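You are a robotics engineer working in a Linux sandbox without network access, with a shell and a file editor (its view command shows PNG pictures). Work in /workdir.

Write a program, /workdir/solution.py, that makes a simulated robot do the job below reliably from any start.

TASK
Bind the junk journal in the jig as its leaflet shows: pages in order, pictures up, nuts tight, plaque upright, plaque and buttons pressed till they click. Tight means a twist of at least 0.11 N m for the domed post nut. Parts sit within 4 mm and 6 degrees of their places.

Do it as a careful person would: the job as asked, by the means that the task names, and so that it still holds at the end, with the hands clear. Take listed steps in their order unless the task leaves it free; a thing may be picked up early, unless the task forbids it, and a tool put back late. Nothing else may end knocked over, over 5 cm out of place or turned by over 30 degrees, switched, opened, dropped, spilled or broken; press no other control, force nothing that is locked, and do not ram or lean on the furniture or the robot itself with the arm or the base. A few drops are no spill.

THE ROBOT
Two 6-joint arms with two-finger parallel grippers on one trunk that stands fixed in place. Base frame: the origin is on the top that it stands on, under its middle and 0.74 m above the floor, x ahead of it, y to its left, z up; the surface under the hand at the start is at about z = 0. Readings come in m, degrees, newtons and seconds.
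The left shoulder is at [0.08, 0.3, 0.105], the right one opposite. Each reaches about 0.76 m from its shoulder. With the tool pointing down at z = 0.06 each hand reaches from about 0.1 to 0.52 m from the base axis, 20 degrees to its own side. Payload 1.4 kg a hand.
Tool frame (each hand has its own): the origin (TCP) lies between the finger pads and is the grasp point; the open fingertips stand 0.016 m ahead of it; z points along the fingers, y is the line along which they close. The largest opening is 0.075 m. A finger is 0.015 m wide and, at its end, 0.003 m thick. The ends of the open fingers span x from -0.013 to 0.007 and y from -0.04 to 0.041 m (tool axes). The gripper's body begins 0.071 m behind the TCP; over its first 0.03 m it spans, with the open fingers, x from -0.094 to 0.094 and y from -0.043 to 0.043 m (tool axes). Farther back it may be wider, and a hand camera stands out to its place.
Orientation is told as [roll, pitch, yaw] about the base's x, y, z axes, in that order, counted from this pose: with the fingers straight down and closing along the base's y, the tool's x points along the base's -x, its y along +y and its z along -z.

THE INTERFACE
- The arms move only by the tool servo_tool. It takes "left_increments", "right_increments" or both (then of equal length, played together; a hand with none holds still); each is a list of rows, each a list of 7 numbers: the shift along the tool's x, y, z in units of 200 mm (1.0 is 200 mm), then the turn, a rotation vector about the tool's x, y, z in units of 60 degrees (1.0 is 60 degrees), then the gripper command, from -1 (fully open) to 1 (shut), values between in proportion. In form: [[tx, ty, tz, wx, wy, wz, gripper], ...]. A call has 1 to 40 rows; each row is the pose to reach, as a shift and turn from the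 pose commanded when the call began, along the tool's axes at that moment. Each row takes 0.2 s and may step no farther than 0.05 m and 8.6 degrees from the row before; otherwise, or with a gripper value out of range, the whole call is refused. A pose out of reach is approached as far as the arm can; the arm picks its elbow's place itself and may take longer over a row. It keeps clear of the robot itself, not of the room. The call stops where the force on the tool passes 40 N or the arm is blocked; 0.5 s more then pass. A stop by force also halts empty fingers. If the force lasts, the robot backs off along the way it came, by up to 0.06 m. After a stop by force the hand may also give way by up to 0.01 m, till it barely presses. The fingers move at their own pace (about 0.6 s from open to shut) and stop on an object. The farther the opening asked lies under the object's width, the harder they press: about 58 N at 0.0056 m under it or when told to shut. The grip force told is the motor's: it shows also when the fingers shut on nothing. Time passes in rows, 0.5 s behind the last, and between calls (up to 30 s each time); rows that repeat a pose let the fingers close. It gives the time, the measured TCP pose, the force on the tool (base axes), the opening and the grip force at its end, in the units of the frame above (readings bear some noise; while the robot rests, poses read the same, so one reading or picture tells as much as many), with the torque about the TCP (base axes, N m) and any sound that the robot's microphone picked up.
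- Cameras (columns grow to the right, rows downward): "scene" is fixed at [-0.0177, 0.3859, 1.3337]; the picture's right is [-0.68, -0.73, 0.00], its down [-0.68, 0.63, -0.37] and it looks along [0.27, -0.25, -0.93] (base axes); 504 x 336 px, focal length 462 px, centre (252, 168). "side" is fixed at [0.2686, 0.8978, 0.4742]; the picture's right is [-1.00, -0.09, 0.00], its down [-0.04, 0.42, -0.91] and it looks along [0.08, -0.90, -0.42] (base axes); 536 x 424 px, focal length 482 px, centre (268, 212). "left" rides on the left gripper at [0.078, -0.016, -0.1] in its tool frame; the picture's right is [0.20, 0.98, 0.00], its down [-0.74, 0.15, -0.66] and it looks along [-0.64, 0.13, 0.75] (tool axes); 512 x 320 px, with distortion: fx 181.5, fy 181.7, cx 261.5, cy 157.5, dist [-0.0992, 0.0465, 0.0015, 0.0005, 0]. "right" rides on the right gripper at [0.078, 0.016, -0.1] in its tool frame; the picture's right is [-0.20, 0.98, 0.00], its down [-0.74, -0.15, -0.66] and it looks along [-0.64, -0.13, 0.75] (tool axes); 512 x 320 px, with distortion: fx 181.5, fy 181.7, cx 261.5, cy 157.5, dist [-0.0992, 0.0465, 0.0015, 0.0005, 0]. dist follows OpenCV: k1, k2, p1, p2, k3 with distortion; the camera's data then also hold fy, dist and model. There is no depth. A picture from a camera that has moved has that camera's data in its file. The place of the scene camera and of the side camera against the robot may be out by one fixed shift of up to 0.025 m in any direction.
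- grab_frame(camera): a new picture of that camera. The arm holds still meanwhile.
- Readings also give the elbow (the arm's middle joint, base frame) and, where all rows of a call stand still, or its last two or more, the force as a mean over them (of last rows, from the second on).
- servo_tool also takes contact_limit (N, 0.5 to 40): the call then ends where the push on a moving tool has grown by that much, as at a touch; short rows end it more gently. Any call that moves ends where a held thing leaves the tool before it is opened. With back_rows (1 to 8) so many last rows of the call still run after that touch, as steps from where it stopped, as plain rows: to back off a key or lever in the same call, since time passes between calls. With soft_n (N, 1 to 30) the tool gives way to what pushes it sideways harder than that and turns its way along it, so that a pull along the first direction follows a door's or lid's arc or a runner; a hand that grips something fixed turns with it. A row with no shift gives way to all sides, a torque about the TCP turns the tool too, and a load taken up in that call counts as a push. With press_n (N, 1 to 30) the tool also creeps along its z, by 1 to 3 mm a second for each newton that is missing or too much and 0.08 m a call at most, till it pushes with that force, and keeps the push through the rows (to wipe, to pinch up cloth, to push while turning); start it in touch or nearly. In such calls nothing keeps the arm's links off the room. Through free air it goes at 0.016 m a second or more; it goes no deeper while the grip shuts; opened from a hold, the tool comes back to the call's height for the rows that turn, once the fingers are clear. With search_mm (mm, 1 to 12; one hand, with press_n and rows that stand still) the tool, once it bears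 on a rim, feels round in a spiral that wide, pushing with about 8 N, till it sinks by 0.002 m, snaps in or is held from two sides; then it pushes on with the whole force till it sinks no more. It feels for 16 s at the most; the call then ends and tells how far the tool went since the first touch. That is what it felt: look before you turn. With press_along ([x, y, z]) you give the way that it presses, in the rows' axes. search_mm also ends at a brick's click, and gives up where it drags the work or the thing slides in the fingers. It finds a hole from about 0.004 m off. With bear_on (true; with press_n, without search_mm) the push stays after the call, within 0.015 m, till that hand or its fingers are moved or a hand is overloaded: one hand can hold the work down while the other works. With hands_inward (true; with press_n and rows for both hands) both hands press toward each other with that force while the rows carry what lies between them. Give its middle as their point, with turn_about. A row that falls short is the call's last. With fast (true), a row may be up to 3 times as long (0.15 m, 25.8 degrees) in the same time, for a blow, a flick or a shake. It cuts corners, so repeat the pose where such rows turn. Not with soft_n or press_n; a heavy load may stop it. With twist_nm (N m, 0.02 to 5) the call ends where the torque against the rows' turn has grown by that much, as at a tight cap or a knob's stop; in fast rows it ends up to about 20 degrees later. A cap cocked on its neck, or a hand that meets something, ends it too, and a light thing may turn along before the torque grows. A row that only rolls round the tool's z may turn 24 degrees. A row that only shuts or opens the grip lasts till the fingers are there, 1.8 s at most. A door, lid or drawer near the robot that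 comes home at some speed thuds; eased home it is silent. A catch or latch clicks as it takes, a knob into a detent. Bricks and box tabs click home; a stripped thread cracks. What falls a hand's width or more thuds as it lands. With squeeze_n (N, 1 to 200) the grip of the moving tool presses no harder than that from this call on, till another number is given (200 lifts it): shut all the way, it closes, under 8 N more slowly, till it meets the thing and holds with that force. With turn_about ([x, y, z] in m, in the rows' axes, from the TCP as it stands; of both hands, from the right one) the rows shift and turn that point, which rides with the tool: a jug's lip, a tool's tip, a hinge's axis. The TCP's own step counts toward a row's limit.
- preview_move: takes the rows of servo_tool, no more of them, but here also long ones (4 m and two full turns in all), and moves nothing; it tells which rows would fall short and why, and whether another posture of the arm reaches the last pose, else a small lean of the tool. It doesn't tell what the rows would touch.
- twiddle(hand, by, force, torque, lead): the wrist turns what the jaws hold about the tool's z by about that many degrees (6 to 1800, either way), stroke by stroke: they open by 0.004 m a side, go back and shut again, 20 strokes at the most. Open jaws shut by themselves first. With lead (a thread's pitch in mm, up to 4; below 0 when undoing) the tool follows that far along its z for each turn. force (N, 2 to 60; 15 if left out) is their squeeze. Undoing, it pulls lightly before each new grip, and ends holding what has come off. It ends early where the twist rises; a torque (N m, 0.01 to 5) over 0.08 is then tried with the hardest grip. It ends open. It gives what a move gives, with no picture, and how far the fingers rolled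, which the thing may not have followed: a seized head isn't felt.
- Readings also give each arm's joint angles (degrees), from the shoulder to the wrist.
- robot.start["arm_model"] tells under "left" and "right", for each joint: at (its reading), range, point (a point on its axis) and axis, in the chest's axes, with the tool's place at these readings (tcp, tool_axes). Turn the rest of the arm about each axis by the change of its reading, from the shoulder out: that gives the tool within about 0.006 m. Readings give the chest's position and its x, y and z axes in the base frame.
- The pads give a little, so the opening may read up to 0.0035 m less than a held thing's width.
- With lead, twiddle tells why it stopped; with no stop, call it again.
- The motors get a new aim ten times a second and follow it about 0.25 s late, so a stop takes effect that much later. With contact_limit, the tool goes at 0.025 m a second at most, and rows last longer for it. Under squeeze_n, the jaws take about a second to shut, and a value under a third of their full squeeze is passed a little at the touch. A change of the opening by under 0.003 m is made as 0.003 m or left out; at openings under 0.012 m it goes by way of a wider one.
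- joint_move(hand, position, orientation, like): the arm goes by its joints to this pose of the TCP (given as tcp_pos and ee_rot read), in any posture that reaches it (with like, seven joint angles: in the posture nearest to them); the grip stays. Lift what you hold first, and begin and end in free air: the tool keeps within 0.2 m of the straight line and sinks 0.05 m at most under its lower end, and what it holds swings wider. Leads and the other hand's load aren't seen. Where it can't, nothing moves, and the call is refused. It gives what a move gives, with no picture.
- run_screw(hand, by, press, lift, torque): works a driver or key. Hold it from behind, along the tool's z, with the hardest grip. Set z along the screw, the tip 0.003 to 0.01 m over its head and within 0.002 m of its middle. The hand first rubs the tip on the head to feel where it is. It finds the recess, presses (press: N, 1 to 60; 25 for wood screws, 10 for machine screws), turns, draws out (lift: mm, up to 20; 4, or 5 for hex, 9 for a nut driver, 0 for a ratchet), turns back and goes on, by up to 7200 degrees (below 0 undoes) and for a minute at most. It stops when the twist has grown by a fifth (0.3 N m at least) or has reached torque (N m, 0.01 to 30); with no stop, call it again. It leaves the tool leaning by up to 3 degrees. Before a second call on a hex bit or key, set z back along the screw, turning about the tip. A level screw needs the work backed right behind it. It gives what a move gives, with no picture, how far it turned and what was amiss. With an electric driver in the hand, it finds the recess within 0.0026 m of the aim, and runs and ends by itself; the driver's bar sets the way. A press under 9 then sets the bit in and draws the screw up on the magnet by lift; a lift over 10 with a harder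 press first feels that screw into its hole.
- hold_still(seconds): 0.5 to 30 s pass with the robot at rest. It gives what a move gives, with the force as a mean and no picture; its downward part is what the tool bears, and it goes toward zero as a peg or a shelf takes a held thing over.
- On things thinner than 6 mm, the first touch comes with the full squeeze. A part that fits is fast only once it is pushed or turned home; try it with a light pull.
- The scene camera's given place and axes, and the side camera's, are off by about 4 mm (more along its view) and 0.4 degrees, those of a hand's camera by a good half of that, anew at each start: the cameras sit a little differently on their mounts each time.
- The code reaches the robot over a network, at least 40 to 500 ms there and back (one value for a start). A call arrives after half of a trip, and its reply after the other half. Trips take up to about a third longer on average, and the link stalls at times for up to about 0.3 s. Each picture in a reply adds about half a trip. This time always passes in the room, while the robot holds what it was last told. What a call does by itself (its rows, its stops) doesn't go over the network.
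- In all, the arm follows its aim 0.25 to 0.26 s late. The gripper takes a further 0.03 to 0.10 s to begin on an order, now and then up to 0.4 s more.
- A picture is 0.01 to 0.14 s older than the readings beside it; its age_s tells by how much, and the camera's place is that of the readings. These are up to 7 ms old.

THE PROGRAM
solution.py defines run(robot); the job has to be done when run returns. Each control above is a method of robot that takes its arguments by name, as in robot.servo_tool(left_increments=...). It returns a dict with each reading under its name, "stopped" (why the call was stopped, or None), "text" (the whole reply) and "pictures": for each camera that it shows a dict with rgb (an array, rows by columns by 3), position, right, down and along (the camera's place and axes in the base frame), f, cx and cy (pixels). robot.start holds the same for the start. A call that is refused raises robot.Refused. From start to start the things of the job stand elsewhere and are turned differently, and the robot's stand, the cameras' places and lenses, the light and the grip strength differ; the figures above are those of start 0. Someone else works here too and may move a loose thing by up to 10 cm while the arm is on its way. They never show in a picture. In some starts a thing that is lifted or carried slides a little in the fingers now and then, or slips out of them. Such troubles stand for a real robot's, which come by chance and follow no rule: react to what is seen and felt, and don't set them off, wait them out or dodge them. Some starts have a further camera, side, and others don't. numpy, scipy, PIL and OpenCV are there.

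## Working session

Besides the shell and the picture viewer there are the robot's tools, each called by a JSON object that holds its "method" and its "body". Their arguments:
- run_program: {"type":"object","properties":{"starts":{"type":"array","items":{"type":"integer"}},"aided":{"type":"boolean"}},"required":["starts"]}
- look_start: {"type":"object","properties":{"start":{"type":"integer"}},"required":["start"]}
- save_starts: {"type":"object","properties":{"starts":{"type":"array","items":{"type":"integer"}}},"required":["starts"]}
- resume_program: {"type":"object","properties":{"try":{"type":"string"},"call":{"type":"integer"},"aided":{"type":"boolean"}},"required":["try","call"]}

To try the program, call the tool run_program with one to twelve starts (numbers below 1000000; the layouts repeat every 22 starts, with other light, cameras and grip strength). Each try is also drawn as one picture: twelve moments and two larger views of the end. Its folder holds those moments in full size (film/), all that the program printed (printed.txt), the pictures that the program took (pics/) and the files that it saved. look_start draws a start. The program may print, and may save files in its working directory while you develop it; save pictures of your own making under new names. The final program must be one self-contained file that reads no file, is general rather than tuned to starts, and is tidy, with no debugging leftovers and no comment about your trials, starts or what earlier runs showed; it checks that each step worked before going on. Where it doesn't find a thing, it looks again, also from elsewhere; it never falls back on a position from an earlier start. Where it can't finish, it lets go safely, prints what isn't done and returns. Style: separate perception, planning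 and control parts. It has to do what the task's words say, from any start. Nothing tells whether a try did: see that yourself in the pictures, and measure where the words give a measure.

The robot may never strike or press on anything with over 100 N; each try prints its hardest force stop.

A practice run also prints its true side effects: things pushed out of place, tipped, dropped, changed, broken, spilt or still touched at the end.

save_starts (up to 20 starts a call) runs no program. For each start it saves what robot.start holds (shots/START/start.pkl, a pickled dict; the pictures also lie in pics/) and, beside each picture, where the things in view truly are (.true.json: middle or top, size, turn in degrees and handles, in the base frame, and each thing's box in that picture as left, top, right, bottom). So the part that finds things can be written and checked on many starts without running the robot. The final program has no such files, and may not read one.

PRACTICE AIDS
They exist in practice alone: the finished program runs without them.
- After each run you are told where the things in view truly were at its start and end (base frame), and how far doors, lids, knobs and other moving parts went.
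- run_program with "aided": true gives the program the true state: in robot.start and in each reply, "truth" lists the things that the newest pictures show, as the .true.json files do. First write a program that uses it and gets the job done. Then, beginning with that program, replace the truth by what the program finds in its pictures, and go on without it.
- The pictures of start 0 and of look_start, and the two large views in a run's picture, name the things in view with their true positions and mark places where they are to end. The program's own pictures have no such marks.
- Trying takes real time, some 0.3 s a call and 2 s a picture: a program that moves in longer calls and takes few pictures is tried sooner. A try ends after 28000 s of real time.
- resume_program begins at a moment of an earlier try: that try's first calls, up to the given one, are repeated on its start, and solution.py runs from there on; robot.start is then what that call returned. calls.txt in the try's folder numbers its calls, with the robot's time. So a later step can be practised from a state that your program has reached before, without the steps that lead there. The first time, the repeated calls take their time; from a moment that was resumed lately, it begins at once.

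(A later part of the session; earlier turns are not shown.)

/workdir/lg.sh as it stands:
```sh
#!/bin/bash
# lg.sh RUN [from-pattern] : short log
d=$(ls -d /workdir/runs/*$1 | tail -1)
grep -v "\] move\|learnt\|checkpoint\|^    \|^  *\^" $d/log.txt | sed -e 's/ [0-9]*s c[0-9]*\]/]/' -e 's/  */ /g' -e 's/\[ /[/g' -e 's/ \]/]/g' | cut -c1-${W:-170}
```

View /workdir/v/a.png

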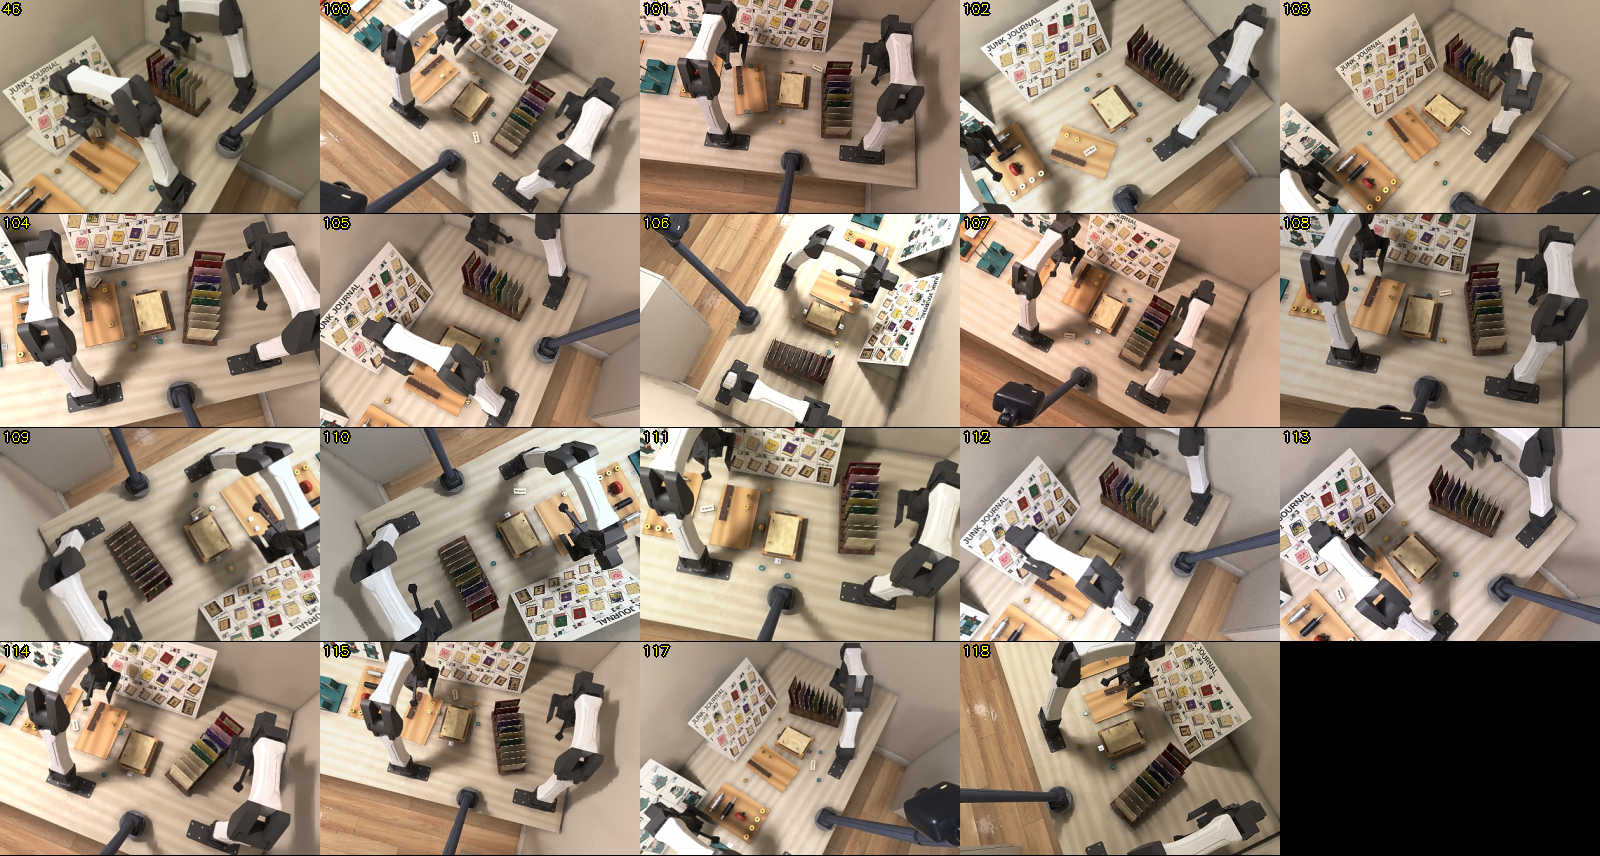

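```bash
cd /workdir && grep -B24 "rocks 7" runs/024_start44/log.txt | grep "risen\|slot\|rack" | cut -c1-120; sed -n '/^52[0-9] \|^53[01] /p' runs/024_start44/replies.txt | cut -c1-170; echo; for s in 47 48 49 50 51 52 53 54; do grep -h -A1 "rocks 1" runs/024_start$s/log.txt | grep -c risen; done | tr '\n' ' '; echo; W=200 ./lg.sh 024_start54 | grep -B6 -A14 "AGAIN the left arm"; W=200 ./lg.sh 024_start52 | grep -B5 -A4 "lie flat";  W=200 ./lg.sh 024_start50 | grep -B12 -A2 "onto the posts"
```

```text
[517 1226s c38] #122 rack match 0.50/98 d [-1.9  0.3 -0.7] [ 0.1 -0.1  0. ]
[517 1226s c38] #123 slot match 0.56/64 d [ 0.  -0.1  0. ] [0.  0.1 0. ] 10
[521 1234s c38] risen 0.000 rocks 0
[522 1236s c38] risen 0.005 rocks 1
[523 1238s c38] risen 0.016 rocks 0
[524 1240s c38] risen 0.018 rocks 1
[525 1242s c38] risen 0.019 rocks 2
[526 1244s c38] risen 0.020 rocks 3
[527 1247s c38] risen 0.018 rocks 4
[528 1250s c38] risen 0.021 rocks 5
[529 1253s c38] risen 0.021 rocks 6
[530 1256s c38] risen 0.024 rocks 7
520 servo_tool left {'left_increments': 2} t 1232.1 stop None p [0.5061, -0.0688, 0.144] F [1.3, 0.2, 1.7] M [-0.02, 0.07, -0.07] o 0.0035 57.8 []
521 servo_tool left {'left_increments': 4} t 1233.8 stop None p [0.498, -0.0701, 0.1442] F [7.5, -2.5, 3.5] M [0.06, 0.12, -0.04] o 0.0035 58.0 []
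522 servo_tool left {'left_increments': 4} t 1235.5 stop None p [0.4979, -0.0701, 0.1495] F [-1.7, 0.1, -2.4] M [-0.01, 0.01, -0.04] o 0.0035 58.5 []
523 servo_tool left {'left_increments': 7} t 1237.8 stop None p [0.4976, -0.0721, 0.1597] F [4.5, -0.6, 1.3] M [-0.03, 0.06, -0.06] o 0.0035 58.5 []
524 servo_tool left {'left_increments': 4} t 1239.5 stop None p [0.4975, -0.0716, 0.1622] F [-3.4, 1.9, -2.5] M [-0.02, -0.02, -0.07] o 0.0035 57.6 []
525 servo_tool left {'left_increments': 7} t 1241.7 stop None p [0.4984, -0.0711, 0.1639] F [6.2, -2.2, 0.7] M [0.01, -0.05, -0.11] o 0.0035 58.0 []
526 servo_tool left {'left_increments': 8} t 1244.2 stop None p [0.4967, -0.0709, 0.1642] F [8.1, -2.8, 1.2] M [-0.01, 0.0, -0.03] o 0.0035 58.1 []
527 servo_tool left {'left_increments': 8} t 1246.8 stop None p [0.4985, -0.0711, 0.163] F [6.1, -2.1, 1.4] M [0.03, 0.02, -0.03] o 0.0035 57.9 []
528 servo_tool left {'left_increments': 11} t 1249.9 stop None p [0.4977, -0.0699, 0.1651] F [7.4, -2.3, 1.2] M [0.03, 0.06, -0.05] o 0.0035 58.0 []
529 servo_tool left {'left_increments': 11} t 1253.0 stop None p [0.4977, -0.0698, 0.1656] F [2.8, -0.2, -0.8] M [0.01, -0.04, -0.05] o 0.0035 58.5 []
530 servo_tool left {'left_increments': 12} t 1256.3 stop None p [0.4985, -0.0698, 0.1687] F [6.6, -1.4, 1.0] M [0.04, 0.01, -0.04] o 0.0035 57.6 []
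531 servo_tool left {'left_increments': 11} t 1259.4 stop None p [0.5006, 0.0445, 0.2046] F [-3.4, -1.3, -2.5] M [0.08, -0.01, 0.04] o 0.0035 58.5 []

3 0 3 0 0 2 1 2 
[677] #159 lying_nut match 0.48/33 d [-1.1 1.3 -0.] [0. 0. 0.] 0 [112.4 167. -0.]
[677] grasp nut left True tip [0. 0. 2.75] tool z [0. 0. -1.]
[680] #160 ready_nut match 0.54/25 d [1.4 -0.5 0.] [0. 0. 0.]
[683] touch gap 2.754 rise -0.491 short [-0.2406 0.3846 -3.0094]
[685] #161 at_nut [-1.0473 -0.0857 0.2528]
[686] gripped 0.018 54.200
[689] AGAIN the left arm was stopped: stopped in row 1 (left hand): the held thing left the tool; the commanded pose is now the measured one 
[689] AGAIN the left hand has lost what it held 
[695] #162 lying_nut match 0.58/26 d [-1.4 1.5 0.] [0. 0. 0.] 0 [439.1 389.2 0.]
[695] grasp nut left True tip [0. 0. 2.75] tool z [0. 0. -1.]
[698] #163 ready_nut match 0.56/27 d [-0.6 -0.2 -0.] [0. 0. 0.]
[701] touch gap 2.759 rise -0.571 short [0.3316 -0.1552 -2.9293]
[703] #164 at_nut [-0.5369 -1.4134 0.703]
[704] gripped 0.019 54.200
[708] #165 jig match 0.43/595 d [-0.3 0.1 -0.4] [-0.2 -0. 0.]
[708] #166 held_nut match 0.44/28 d [0. -0.8 0.1] [-0. 0. 0.] tilt 0.279 [0.44, 0.42]
[709] rim -0.441 [1.0, -1.5, 10.1]
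[710] peck [0. 0. 0.] [0.3 -1.1 -2.4] [0.7, -0.2, 5.8]
[711] stroke 112 0 [120 -112] [-0.2 0.9 3.8] [-0.08, 0.07, 0.06]
[715] stroke 344 0 [120 -112] [0.3 1.2 4.] [-0.15, 0.07, 0.06]
[719] stroke 576 0 [120 -112] [-0.2 0.5 3.3] [0.07, 0.12, 0.04]
[622] holes [0.4 -0.8 75.8 0.4 -0.9 75.9]
[624] #133 held_cover match 0.54/159 d [-0.2 -0.6 2.2] [-0.4 0.1 -0.1]
[624] holes [0.9 -0.1 65.8 0.9 -0.1 65.7]
[630] push short [-2.6 2.6 -11.4]
[632] #134 laid match 0.36/154 d [-0.3 -0. 0.7] [-0.1 0. 0.2] cover [-0.4 -0.1 56.7 -0.4 0.1 56.7]
[632] AGAIN the cover sheet doesn't lie flat on the stack 
[636] push short [-0.9 1.2 -4.2]
[638] #135 laid match 0.47/154 d [1.1 -0.4 0.4] [-0.1 -0.1 -0.1] cover [1.1 -0.3 56.3 1.1 -0.4 56.4]
[641] #136 tray match 0.46/148 d [0.5 -0.1 0.2] [0. 0. -0.1]
[643] #137 lying_strip match 0.36/140 d [-0.6 1.4 0.1] [0. 0. 0.2] 0 [414.3 380. 16.1]
[176] #56 held_ledger match 0.63/144 d [1. 0.7 0.9] [-0.2 0. 0.]
[176] holes [0.1 -0.7 71.7 0.1 -1. 72.8]
[179] #57 held_ledger match 0.63/144 d [-0.1 -0.5 0.7] [-0.1 0. 0.1]
[179] holes [0.5 -0.7 74.4 0.5 -0.6 74.7]
[181] #58 held_ledger match 0.64/141 d [0.2 -0.1 1.] [-0.1 0. 0.]
[181] holes [0.6 -1.3 71.8 0.6 -1.3 73.]
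[183] #59 held_ledger match 0.64/141 d [-0.5 -0.1 0.6] [-0.1 0.1 -0.1]
[183] holes [0.6 -1.5 71.9 0.6 -1.6 72.9]
[185] #60 held_ledger match 0.64/142 d [-0.3 -0. 0.9] [-0.1 0.1 -0.1]
[185] holes [-0.1 -0.9 71.8 -0.1 -1.3 72.6]
[187] #61 held_ledger match 0.63/144 d [0.8 0.6 1.] [-0.2 0. 0.1]
[187] holes [-0.6 -0.2 71.7 -0.6 -0.5 72.4]
[187] AGAIN the ledger sheet doesn't go onto the posts 
[195] #62 held_ledger match 0.50/149 d [-2.2 -0.1 -1.] [0. -0.1 -3.5]
[205] #63 held_ledger match 0.55/143 d [-1.8 -0.4 1.6] [-0.2 0.4 -0.]
```

```bash
cd /workdir; wc -l src/*.py
```

```text
   268 src/a_geometry.py
   414 src/b_vision.py
   136 src/c_things.py
   301 src/c_things_small.py
   172 src/d_planning.py
   305 src/e_plans.py
   292 src/e_plans_small.py
   241 src/f_control.py
   109 src/g_task.py
   235 src/h_sheets.py
   297 src/i_parts.py
    22 src/z_run.py
  2792 total
```

```bash
cd /workdir; cat src/g_task.py
```

```text
# =============================================================================
# The job: getting to know the bench
# =============================================================================

GOOD_MATCH = 0.3


class Workplace:
    """The robot at the bench: finds the jig and the rack, and learns from the jig how the arms truly stand."""

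    def __init__(self, robot):
        self.rig = Rig(robot)
        self.arms, self.bench = self.rig.arms, None

    def travel(self, arm, q, make_way=True, **boxes):
        self.rig.travel(arm, q, obstacles(self.bench, **boxes), make_way)

    def make_way(self, arm, poses):
        self.rig.make_way(arm, arm.model.joints(np.array(poses)), obstacles(self.bench))

    def back_off(self, arm):
        """Draws a hand back from whatever it is at, as far as there is room."""
        arm.withdraw(STAND_OFF, self.rig.space(arm, obstacles(self.bench, open_rack=True)))
        arm.get_in_step()

    def look_from(self, arm, sights, near=None, shun=()):
        """A picture with one of the sights, from near the posture `near` and unlike those in `shun`."""
        tried = list(shun)

        def look():
            space = self.rig.space(arm, obstacles(self.bench))
            tried.append(best_viewpoint(space, arm.q if near is None else near, sights, tried, len(tried)))
            self.travel(arm, tried[-1], make_way=False)
            return arm.look()

        return persist(look, times=3)

    def survey(self):
        view = self.rig.scene(self.rig.robot.start["pictures"]["scene"])
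        jig = find_on_table(view, jig_shape(), ((0.15, 0.45), (-0.36, 0.24)), [0], 3)
        self.bench = Bench(flat_pose((*jig.T[:2, 3], 0), 0))
        x, y = jig.T[:2, 3]
        rack = find_on_table(view, rack_shape(self.bench.leans), ((x - 0.1, x + 0.19), (y - 0.3, y - 0.16)), range(-30, 31, 6), 6)
        self.bench.rack = level(rack.T)
        note("scene jig", jig.T[:3, 3], jig.match, "rack", rack.T[:3, 3], yaw_of(rack.T), rack.match)  #DBG
        for arm in self.arms.values():
            self.travel(arm, PARKED, make_way=False)
            arm.feel_empty()
        for arm in self.arms.values():
            persist(lambda: self.calibrate(arm), times=2)
            self.travel(arm, PARKED)
        self.find_rack()

    def find_rack(self):
        """Looks down on the rack, and searches round its last place if it isn't there."""
        bench, visited = self.bench, []
        points = apply(bench.rack, [0.1 * Z, *itertools.product((-0.13, 0.13), (-0.05, 0.05), (0.04, 0.16))])
        for n in range(4):
            arm = self.arms["left" if n == 2 else "right"]
            sights = [Sight(points, side * bench.rack[:3, 1] + 1.5 * Z, 25, (0.22 + 0.02 * n, 0.33)) for side in (-1, 1)]
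            view = self.look_from(arm, sights, shun=visited)
            visited.append(arm.q)
            fit = locate_rack(view, bench, 0.008)
            if fit.match < GOOD_MATCH + 0.1:
                area = [(middle - 0.11, middle + 0.11) for middle in bench.rack[:2, 3]]
                found = find_on_table(view, rack_shape(bench.leans), area, yaw_of(bench.rack) + np.arange(-30, 31, 5), 10)
                fit = max(fit, found or fit, key=lambda fit: fit.support.sum())
            show(fit, "findrack")  #DBG
            if fit.match > GOOD_MATCH:
                bench.rack = level(fit.T)
                return
        raise Trouble("the rack was not found")

    def calibrate(self, arm):
        visited = []
        for n, bearing in enumerate((0, 180, 240, 300, 0, 60, 120)):
            towards = Z + min(n, 0.7) * turn(Z, bearing) @ X
            sight = Sight(jig_points(self.bench), towards, 35, (0.24, 0.3) if n < 2 else (0.16, 0.25))
            view = self.look_from(arm, [sight], shun=visited)
            visited.append(arm.q)
            known = len(arm.model.sightings)
            fit = locate_jig(view, self.bench, *((0.015, 3) if known == 0 else (0.006, 2) if known < 4 else (0.003, 1)))
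            show(fit, "cal", arm.hand)  #DBG
            if fit.match > GOOD_MATCH:
                if not any(model.sightings for model in self.rig.models.values()):
                    shift = (fit.T - self.bench.jig)[:3, 3] * [1, 1, 0]
                    self.bench.jig, self.bench.rack = shifted(self.bench.jig, shift), shifted(self.bench.rack, shift)
                self.learn(arm, view, fit)
        if len(arm.model.sightings) < 5:
            raise Trouble(f"the {arm.hand} hand's camera doesn't see the jig well")

    def learn(self, arm, view, fit):
        """Corrects the view and the arm's model by a fit of the jig."""
        view.T = self.bench.jig @ inverse(fit.T) @ view.T
        arm.model.learn(arm.q, view.T, self.bench.jig)
        note("learnt", arm.hand, "left over", np.round(apart(view.T, arm.tool @ arm.model.mount), 4), "zero", arm.model.zero.round(1), "seat", (arm.model.mount - arm.model.told_mount)[:3, 3].round(4))  #DBG

    def clear(self):
        """Puts down whatever a hand still holds, and takes both hands away from the work."""
        for arm in sorted(self.arms.values(), key=lambda arm: len(arm.load)):
            try:
                if len(arm.load):
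                    self.travel(arm, plan_put_away(Space(arm.model, arm.carried, obstacles(self.bench)), self.bench, arm.load))
                    arm.grip(arm.opening + 0.02)
                    arm.load = NO_BALLS
                    self.back_off(arm)
                self.travel(arm, PARKED)
            except Trouble as trouble:
                print(f"the {arm.hand} arm stays where it is:", trouble)
```

```bash
cd /workdir; cat src/a_geometry.py src/d_planning.py
```

```text
import itertools
from collections import Counter
from contextlib import suppress
from typing import NamedTuple

import cv2
import numpy as np
from scipy import ndimage
from scipy.optimize import least_squares, linprog
from scipy.spatial.transform import Rotation

# =============================================================================
# Geometry
# =============================================================================

X, Y, Z = np.eye(3)
HANDS = ("left", "right")


class Trouble(Exception):
    """A step did not work."""


class Stop(Trouble):
    """The robot ended a move early."""


def other(hand):
    return "right" if hand == "left" else "left"


def norm(v):
    return float(np.linalg.norm(v))


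def unit(v):
    v = np.asarray(v, float)
    return v / np.linalg.norm(v, axis=-1, keepdims=True)


def rotation(vector):
    return cv2.Rodrigues(np.asarray(vector, float))[0]


def rotation_vector(R):
    return Rotation.from_matrix(R).as_rotvec()


def turn(axis, degrees):
    return rotation(unit(axis) * np.radians(degrees))


def turns(axis, degrees):
    """Stack of rotations about the coordinate axis 0, 1 or 2."""
    a = np.radians(degrees)
    i, j = (axis + 1) % 3, (axis + 2) % 3
    R = np.zeros(np.shape(a) + (3, 3))
    R[..., axis, axis] = 1
    R[..., i, i] = R[..., j, j] = np.cos(a)
    R[..., j, i] = np.sin(a)
    R[..., i, j] = -R[..., j, i]
    return R


def pose(position=(0, 0, 0), R=None):
    """Homogeneous transform, or a stack of them."""
    position = np.asarray(position, float)
    R = np.eye(3) if R is None else R
    T = np.zeros(np.broadcast_shapes(position.shape[:-1], R.shape[:-2]) + (4, 4))
    T[..., :3, :3], T[..., :3, 3], T[..., 3, 3] = R, position, 1
    return T


def inverse(T):
    Rt = np.swapaxes(T[..., :3, :3], -1, -2)
    return pose(-(Rt @ T[..., :3, 3:])[..., 0], Rt)


def apply(T, points):
    return np.asarray(points, float) @ T[:3, :3].T + T[:3, 3]


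def shifted(T, vector):
    """T moved along the base axes."""
    return pose(vector) @ T


def nudge(step):
    """Small motion from a shift (m) and a rotation vector (rad)."""
    return pose(step[:3], rotation(step[3:]))


def difference(A, B):
    """Shift and rotation vector that lead from A to B, in A's axes."""
    D = inverse(A) @ B
    return np.r_[D[:3, 3], rotation_vector(D[:3, :3])]


def apart(A, B):
    """Distance (m) and angle (degrees) between two poses."""
    d = difference(A, B)
    return norm(d[:3]), float(np.degrees(norm(d[3:])))


def yaw_of(T):
    return float(np.degrees(np.arctan2(T[1, 0], T[0, 0])))


def flat_pose(position, yaw):
    return pose(position, turn(Z, yaw))


def wrap(degrees, period=360.0):
    return (degrees + period / 2) % period - period / 2


# =============================================================================
# The arms
# =============================================================================

TOOL_DOWN = np.diag([-1.0, 1.0, -1.0])
JOINT_RANGE = np.array([[-148, 173], [-88, 118], [2, 175], [-88, 88], [2, 178], [-118, 118]], float)
MIRROR = {"left": -1, "right": 1}
UPPER_ARM = 0.264
FOREARM = np.array([0.245, 0.0, 0.06])
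WRIST_LINK = 0.074
WRIST_TO_TCP = np.array([0.044, 0.0, 0.1662])
FLANGE = np.array([[0, 0, 1.0], [0, 1, 0], [-1, 0, 0]])
FINGER_REACH = 0.016
MAX_OPENING = 0.075


def arm_base(hand):
    return np.array([0.06, -0.3 * MIRROR[hand], 0.105])


def link_poses(hand, q):
    """Poses of upper arm, forearm, wrist link and tool for joint angles (..., 6)."""
    q, s = np.asarray(q, float), MIRROR[hand]
    swing = turns(2, s * q[..., 0])
    upper = pose(arm_base(hand) + 0.02 * swing[..., 0], swing @ turns(1, q[..., 1]))
    fore = upper @ pose([0, 0, UPPER_ARM], turns(1, q[..., 2] - 90))
    wrist = fore @ pose(FOREARM, turns(1, q[..., 3]))
    roll = turns(2, -s * (q[..., 4] - 90)) @ turns(0, s * q[..., 5]) @ FLANGE
    return upper, fore, wrist, wrist @ pose([WRIST_LINK, 0, 0], roll) @ pose(WRIST_TO_TCP)


def forward(hand, q):
    return link_poses(hand, q)[3]


def joint_axes(hand, q):
    """Direction of each joint's axis and a point on it, both (..., 6, 3)."""
    s = MIRROR[hand]
    upper, fore, wrist, tool = link_poses(hand, q)
    centre = tool[..., :3, 3] - tool[..., :3, :3] @ WRIST_TO_TCP
    level = upper[..., :3, 1]
    axes = [0 * level + s * Z, level, level, level, -s * wrist[..., :3, 2], s * tool[..., :3, 2]]
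    points = [0 * level + arm_base(hand), upper[..., :3, 3], fore[..., :3, 3], wrist[..., :3, 3], centre, centre]
    return np.stack(axes, -2), np.stack(points, -2)


def jacobian(hand, q, point=None):
    """Shift of a point on the tool (m) and its turn (rad), in base axes, per degree of each joint."""
    axes, points = joint_axes(hand, q)
    point = forward(hand, q)[:3, 3] if point is None else point
    return np.radians(np.c_[np.cross(axes, point - points), axes].T)


def weight_torques(hand, q):
    """Torque (N m) that the arm's own weight puts on each joint."""
    upper, fore, wrist, tool = link_poses(hand, q)
    axes, points = joint_axes(hand, q)
    torques = np.zeros(np.shape(q))
    for T, centre, mass, joints in ((upper, (0, 0, 0.13), 1.5, 2), (fore, (0.12, 0, 0.055), 1.0, 3),
                                    (wrist, (0.06, 0, 0.05), 0.5, 4), (tool, (-0.044, 0, -0.16), 0.4, 5),
                                    (tool, (-0.03, 0, -0.09), 0.6, 6)):
        lever = (T[..., :3, :3] @ centre + T[..., :3, 3])[..., None, :] - points
        torques[..., :joints] += (np.cross(lever, -9.81 * mass * Z) * axes).sum(-1)[..., :joints]
    return torques


def joints_for(hand, T):
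    """Joint angles (..., 6) that give the tool pose T; NaN where it is too far."""
    s, R = MIRROR[hand], T[..., :3, :3]
    w = T[..., :3, 3] - R @ WRIST_TO_TCP - arm_base(hand)
    swing = np.degrees(np.arctan2(w[..., 1], w[..., 0]))
    M = turns(2, -swing) @ R @ FLANGE.T
    pitch = np.arctan2(-M[..., 2, 0], M[..., 0, 0])
    yaw = np.degrees(np.arcsin(np.clip(M[..., 1, 0], -1, 1)))
    roll = np.degrees(np.arctan2(-M[..., 1, 2], M[..., 1, 1]))
    r = np.hypot(w[..., 0], w[..., 1]) - 0.02 - WRIST_LINK * np.cos(pitch)
    h = w[..., 2] + WRIST_LINK * np.sin(pitch)
    fore = norm(FOREARM)
    cosine = (r * r + h * h - UPPER_ARM ** 2 - fore ** 2) / (2 * UPPER_ARM * fore)
    bend = np.arccos(np.where(np.abs(cosine) < 1, cosine, np.nan))
    lean = np.degrees(np.arctan2(r, h) - np.arctan2(fore * np.sin(bend), UPPER_ARM + fore * np.cos(bend)))
    elbow = np.degrees(bend + np.arctan2(FOREARM[2], FOREARM[0]))
    flex = wrap(np.degrees(pitch) - lean - elbow + 90)
    return np.stack([s * swing, lean, elbow, flex, 90 - s * yaw, s * roll], -1)


def joint_room(q):
    """Degrees left to the nearest joint stop, to the stretched elbow, or till the wrist is over the arm's foot."""
    low = np.maximum(JOINT_RANGE[:, 0], [-180, -180, 20, -180, -180, -180])
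    lean, fore, wrist = np.radians(np.moveaxis(np.cumsum(q[..., 1:4], -1) - [0, 90, 90], -1, 0))
    radius = UPPER_ARM * np.sin(lean) + FOREARM[0] * np.cos(fore) + FOREARM[2] * np.sin(fore) + WRIST_LINK * np.cos(wrist)
    room = np.minimum(np.minimum(q - low, JOINT_RANGE[:, 1] - q).min(-1), 300 * (radius - 0.05))
    return np.nan_to_num(room, nan=-99.0)


def joints_read(hand, reply):
    """Joint angles from a reply, made finer with the tool's pose as it reads."""
    q = np.delete(np.array(reply[hand + "_joint angles"], float), 2)
    T = forward(hand, q)
    R = Rotation.from_euler("xyz", reply[hand + "_ee_rot"], degrees=True).as_matrix() @ TOOL_DOWN
    weights = np.repeat([1000, 57.3], 3)
    error = weights * np.r_[reply[hand + "_tcp_pos"] - T[:3, 3], rotation_vector(R @ T[:3, :3].T)]
    A = weights[:, None] * jacobian(hand, q)
    return q + np.linalg.solve(A.T @ A + np.eye(6), A.T @ error)


class ArmModel:
    """How an arm truly stands at its readings, learnt from the places where its camera is found to be."""

    DOUBT = np.array([[0.012, 0.012, 0.004, 0.007, 0.017, 0.009],  # pose of the arm's foot
                      [1.0, 0.6, 0.6, 2.0, 1.5, 2.0],  # zero of each joint
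                      [0.0, 0.05, 0.12, 0.3, 0.2, 0.2],  # give per N m
                      [0.0, 0.15, 0.1, 0.15, 0.15, 0.15],  # play that the weight takes up
                      [0.003, 0.003, 0.003, 0.006, 0.006, 0.006]])  # seat of the camera

    def __init__(self, hand, told_mount):
        self.hand, self.told_mount, self.sightings = hand, told_mount, []
        self.use(np.zeros(self.DOUBT.size))

    def use(self, x):
        self.x = x
        foot, self.zero, self.give, self.play, seat = x.reshape(self.DOUBT.shape) * self.DOUBT
        self.foot = pose(arm_base(self.hand)) @ nudge(foot) @ pose(-arm_base(self.hand))
        self.mount = self.told_mount @ nudge(seat)

    def bend(self, q):
        torques = weight_torques(self.hand, q)
        return self.zero + self.give * torques + self.play * np.tanh(torques / 0.05)

    def links(self, q):
        return [self.foot @ T for T in link_poses(self.hand, q + self.bend(q))]

    def tool(self, q):
        return self.links(q)[3]

    def joints(self, T):
        """The readings at which the tool truly stands at T."""
        true = joints_for(self.hand, inverse(self.foot) @ T)
        return true - self.bend(true - self.zero)

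    def learn(self, q, camera, landmark):
        """Takes in that at readings q the camera stood so, as measured on a landmark with the given pose."""
        self.sightings.append((q, inverse(camera) @ landmark, inverse(landmark)))
        readings, seen, back = (np.array(part) for part in zip(*self.sightings))

        def misses(x):
            self.use(x)
            D = back @ self.tool(readings) @ self.mount @ seen
            miss = np.c_[D[:, :3, 3] / 0.0007, rotation_vector(D[:, :3, :3]) / 0.005].ravel()
            return np.r_[miss / (1 + (miss / 2) ** 2) ** 0.25, x]

        self.use(least_squares(misses, self.x, method="lm", xtol=1e-4, ftol=1e-5).x)
# =============================================================================
# Planning: collision model and paths
# =============================================================================

FINGER_BALLS = np.array([
    [0.000, 0.000, 0.011, 0.005], [-0.007, 0.000, 0.010, 0.005], [0.001, 0.000, -0.003, 0.006],
    [-0.014, 0.000, -0.004, 0.006], [0.000, 0.001, -0.017, 0.007], [-0.023, 0.001, -0.015, 0.007],
    [-0.002, 0.004, -0.032, 0.009], [-0.020, 0.004, -0.032, 0.009], [-0.038, 0.003, -0.029, 0.009],
    [-0.058, 0.006, -0.043, 0.011], [-0.006, 0.011, -0.051, 0.014], [-0.032, 0.011, -0.051, 0.014],
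    [-0.083, 0.008, -0.051, 0.013]])
TIP_BALLS = np.array([[x, radius, z, radius] for z, radius, back in ((0.0145, 0.0015, -0.0065), (0.008, 0.002, -0.0125),
                                                                     (0.0, 0.0022, -0.019), (-0.009, 0.0025, -0.028))
                      for x in np.linspace(back, 0.007 - radius, 4)])
BODY_BALLS = np.array(
    [[x, y, -0.083, 0.019] for x in (-0.075, -0.04, -0.005) for y in (-0.024, 0.024)]
    + [[-0.044, 0, -0.11, 0.032], [-0.044, 0, -0.14, 0.031], [-0.044, 0, -0.17, 0.033], [-0.083, 0, -0.105, 0.018],
       [0.0, 0, -0.122, 0.011], [0.027, 0, -0.12, 0.011], [0.054, 0, -0.117, 0.012]])
WRIST_BALLS = np.array([[0, 0, 0, 0.04], [0.037, 0, 0.02, 0.035], [WRIST_LINK, 0, 0.068, 0.042]])
FOREARM_BALLS = np.array([[x, 0, 0.06, 0.034] for x in np.linspace(0, 0.21, 6)] + [[0, 0, 0.02, 0.05]])
UPPER_ARM_BALLS = np.array([[0, 0, z, 0.038] for z in np.linspace(0, 0.22, 6)])
NO_BALLS = np.zeros((0, 4))


def hand_balls(hand, opening):
    """Balls (x, y, z, radius) that cover a hand, in its tool frame; the fingers come first."""
    finger = FINGER_BALLS + [0, opening / 2, 0, 0]
    camera = [[0.086, 0.016 * MIRROR[hand], -0.11, 0.019]]
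    return np.vstack([finger, finger * [1, -1, 1, 1], BODY_BALLS, camera])


def fine_hand_balls(hand, *openings):
    """The same with the fingertips as slender as they are, at each of the openings."""
    fingers = np.vstack([TIP_BALLS + [0, opening / 2, 0, 0] for opening in openings])
    rest = hand_balls(hand, max(openings))
    return np.vstack([fingers, fingers * [1, -1, 1, 1], rest[rest[:, 2] < -0.01]])


def placed(T, balls):
    """Balls carried by the pose or poses T."""
    centres = balls[:, :3] @ np.swapaxes(T[..., :3, :3], -1, -2) + T[..., None, :3, 3]
    return np.concatenate([centres, np.broadcast_to(balls[:, 3:], centres.shape[:-1] + (1,))], -1)


def ball_gap(a, b):
    """Least gap between two sets of balls, per leading index."""
    square = (a[..., :3] ** 2).sum(-1)[..., :, None] + (b[..., :3] ** 2).sum(-1)[..., None, :] \
        - 2 * a[..., :3] @ np.swapaxes(b[..., :3], -1, -2)
    return (np.sqrt(np.maximum(square, 0)) - a[..., :, None, 3] - b[..., None, :, 3]).min((-1, -2))


class Box:
    """An obstacle: pose of its middle and its half sizes."""

    def __init__(self, T, half):
        self.T, self.half = T, np.asarray(half, float)

    def gap(self, balls):
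        d = np.abs((balls[..., :3] - self.T[:3, 3]) @ self.T[:3, :3]) - self.half
        outside = np.sqrt((np.maximum(d, 0) ** 2).sum(-1))
        return (outside + np.minimum(d.max(-1), 0) - balls[..., 3]).min(-1)


def arm_balls(model, q, carried):
    """Balls of the hand (with its load) and wrist, of the forearm, and of the upper arm with the foot."""
    upper, fore, wrist, tool = model.links(q)
    foot = placed(model.foot, np.array([[*arm_base(model.hand)[:2], z, 0.04] for z in (0.02, 0.06)]))
    inner = placed(upper, UPPER_ARM_BALLS)
    inner = np.concatenate([inner, np.broadcast_to(foot, inner.shape[:-2] + foot.shape)], -2)
    return np.concatenate([placed(tool, carried), placed(wrist, WRIST_BALLS)], -2), placed(fore, FOREARM_BALLS), inner


class Space:
    """The room in which one arm moves: boxes, the other arm, and the arm itself."""

    def __init__(self, model, carried, boxes, other_balls=None):
        self.model, self.carried, self.boxes, self.other_balls = model, carried, boxes, other_balls

    def gaps(self, q):
        """Clearance (m) to each obstacle for postures q (n, 6), as an array (n, obstacles)."""
        outer, fore, inner = arm_balls(self.model, np.nan_to_num(q), self.carried)
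        moving = np.concatenate([outer, fore, inner[..., 2:len(UPPER_ARM_BALLS), :]], -2)
        gaps = [box.gap(moving) for box in self.boxes]
        gaps.append(ball_gap(outer, inner) - 0.016)
        gaps.append(ball_gap(outer[..., :len(self.carried), :], fore[..., :-3, :]))
        if self.other_balls is not None:
            gaps.append(ball_gap(moving, self.other_balls))
        return np.stack(gaps, -1)

    def clearance(self, q):
        return np.where(joint_room(q) > 0, self.gaps(q).min(-1), -1.0)

    def route(self, start, goal, margin=0.025):
        """Postures that lead from start to goal; the margin shrinks only as far as the two ends demand."""
        ends = np.array([start, goal])
        end_gaps, end_tools = self.gaps(ends) - 0.002, self.model.tool(ends)

        def free(q):
            tools = self.model.tool(q)
            need = np.full((len(q), end_gaps.shape[1]), margin)
            for gap, tool in zip(end_gaps, end_tools):
                away = np.linalg.norm(tools[:, :3, 3] - tool[:3, 3], axis=1)
                need = np.minimum(need, gap + 0.2 * np.maximum(away - 0.02, 0)[:, None])
            return (self.gaps(q) >= need).all(1) & (joint_room(q) > min(2, joint_room(ends).min() - 1))

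        def leg(a, b):
            steps = int(np.abs((b - a) * [1, 1, 1, 0.7, 0.6, 0.4]).max() / 1.5) + 2
            return a + (b - a) * np.linspace(0, 1, steps)[1:, None]

        def open_between(a, b):
            q = leg(a, b)
            return free(q[len(q) // 2::6]).all() and free(q).all()

        way = [start, goal] if open_between(start, goal) else self.grow_trees(start, goal, leg, free)
        short, i = [way[0]], 0
        while i < len(way) - 1:
            i = next(j for j in range(len(way) - 1, i, -1) if j == i + 1 or open_between(way[i], way[j]))
            short.append(way[i])
        return short

    def paced(self, way):
        """One posture for each row along the way; the rows are short where things are near."""
        q = np.vstack([way[0]] + [np.linspace(a, b, int(np.abs(b - a).max()) + 2)[1:] for a, b in zip(way, way[1:])])
        tools = self.model.tool(q)
        steps = inverse(tools[:-1]) @ tools[1:]
        shift, angle = np.linalg.norm(steps[:, :3, 3], axis=1), np.linalg.norm(rotation_vector(steps[:, :3, :3]), axis=1)
        longest = np.clip(0.6 * ndimage.minimum_filter1d(self.gaps(q[1:]).min(1), 7), 0.009, 0.045)
        cost = np.max([(shift + 0.08 * angle) / longest, shift / 0.035, np.degrees(angle) / 6,
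                       np.abs(np.diff(q, axis=0)).max(1) / 9], axis=0)
        total = np.r_[0, np.cumsum(cost + 1e-9)]
        marks = np.r_[np.linspace(0, total[-1], int(total[-1]) + 2)[1:-1], total[-1] - min(0.2, total[-1] / 4), total[-1]]
        return np.stack([np.interp(marks, total, column) for column in q.T], 1)

    def grow_trees(self, start, goal, leg, free):
        """Two random trees, grown from both ends till they meet."""
        rng = np.random.default_rng(0)
        trees = [([start], [-1]), ([goal], [-1])]
        low, high = JOINT_RANGE[:, 0] + [60, 30, 25, 5, 8, 4], JOINT_RANGE[:, 1] - [80, 40, 15, 3, 8, 4]

        def extend(tree, target):
            nodes, parents = tree
            near = int(np.argmin(np.linalg.norm((np.array(nodes) - target) * [1, 1, 1, 0.6, 0.5, 0.3], axis=1)))
            q = leg(nodes[near], target)
            good = free(q)
            count = len(q) if good.all() else int(np.argmin(good)) - 1
            if count > 0:
                nodes.append(q[count - 1])
                parents.append(near)
            return count > 0, count == len(q)

        def branch(tree):
            nodes, parents = tree
            way, i = [], len(nodes) - 1
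            while i >= 0:
                way.append(nodes[i])
                i = parents[i]
            return way

        for n in range(1200):
            a, b = trees[n % 2], trees[1 - n % 2]
            centre = a[0][rng.integers(len(a[0]))] if n % 3 else start + (goal - start) * rng.random()
            spread = min(8 + n / 2, 40) * np.array([0.7, 1, 1, 1, 1, 0.8])
            if extend(a, np.clip(centre + rng.normal(size=6) * spread, low, high))[0] and extend(b, a[0][-1])[1]:
                return branch(trees[0])[::-1] + branch(trees[1])[1:]
        raise Trouble(f"no free way for the {self.model.hand} arm")


def straight_way(model, start, T, step):
    """Postures that take the tool straight from where it is at `start` to T."""
    origin = model.tool(start)
    d = difference(origin, T)
    count = int(max(norm(d[:3]) / step, norm(d[3:]) / min(8 * step, 0.1))) + 1
    return model.joints(np.array([origin @ nudge(d * n / count) for n in range(1, count + 1)]))
```

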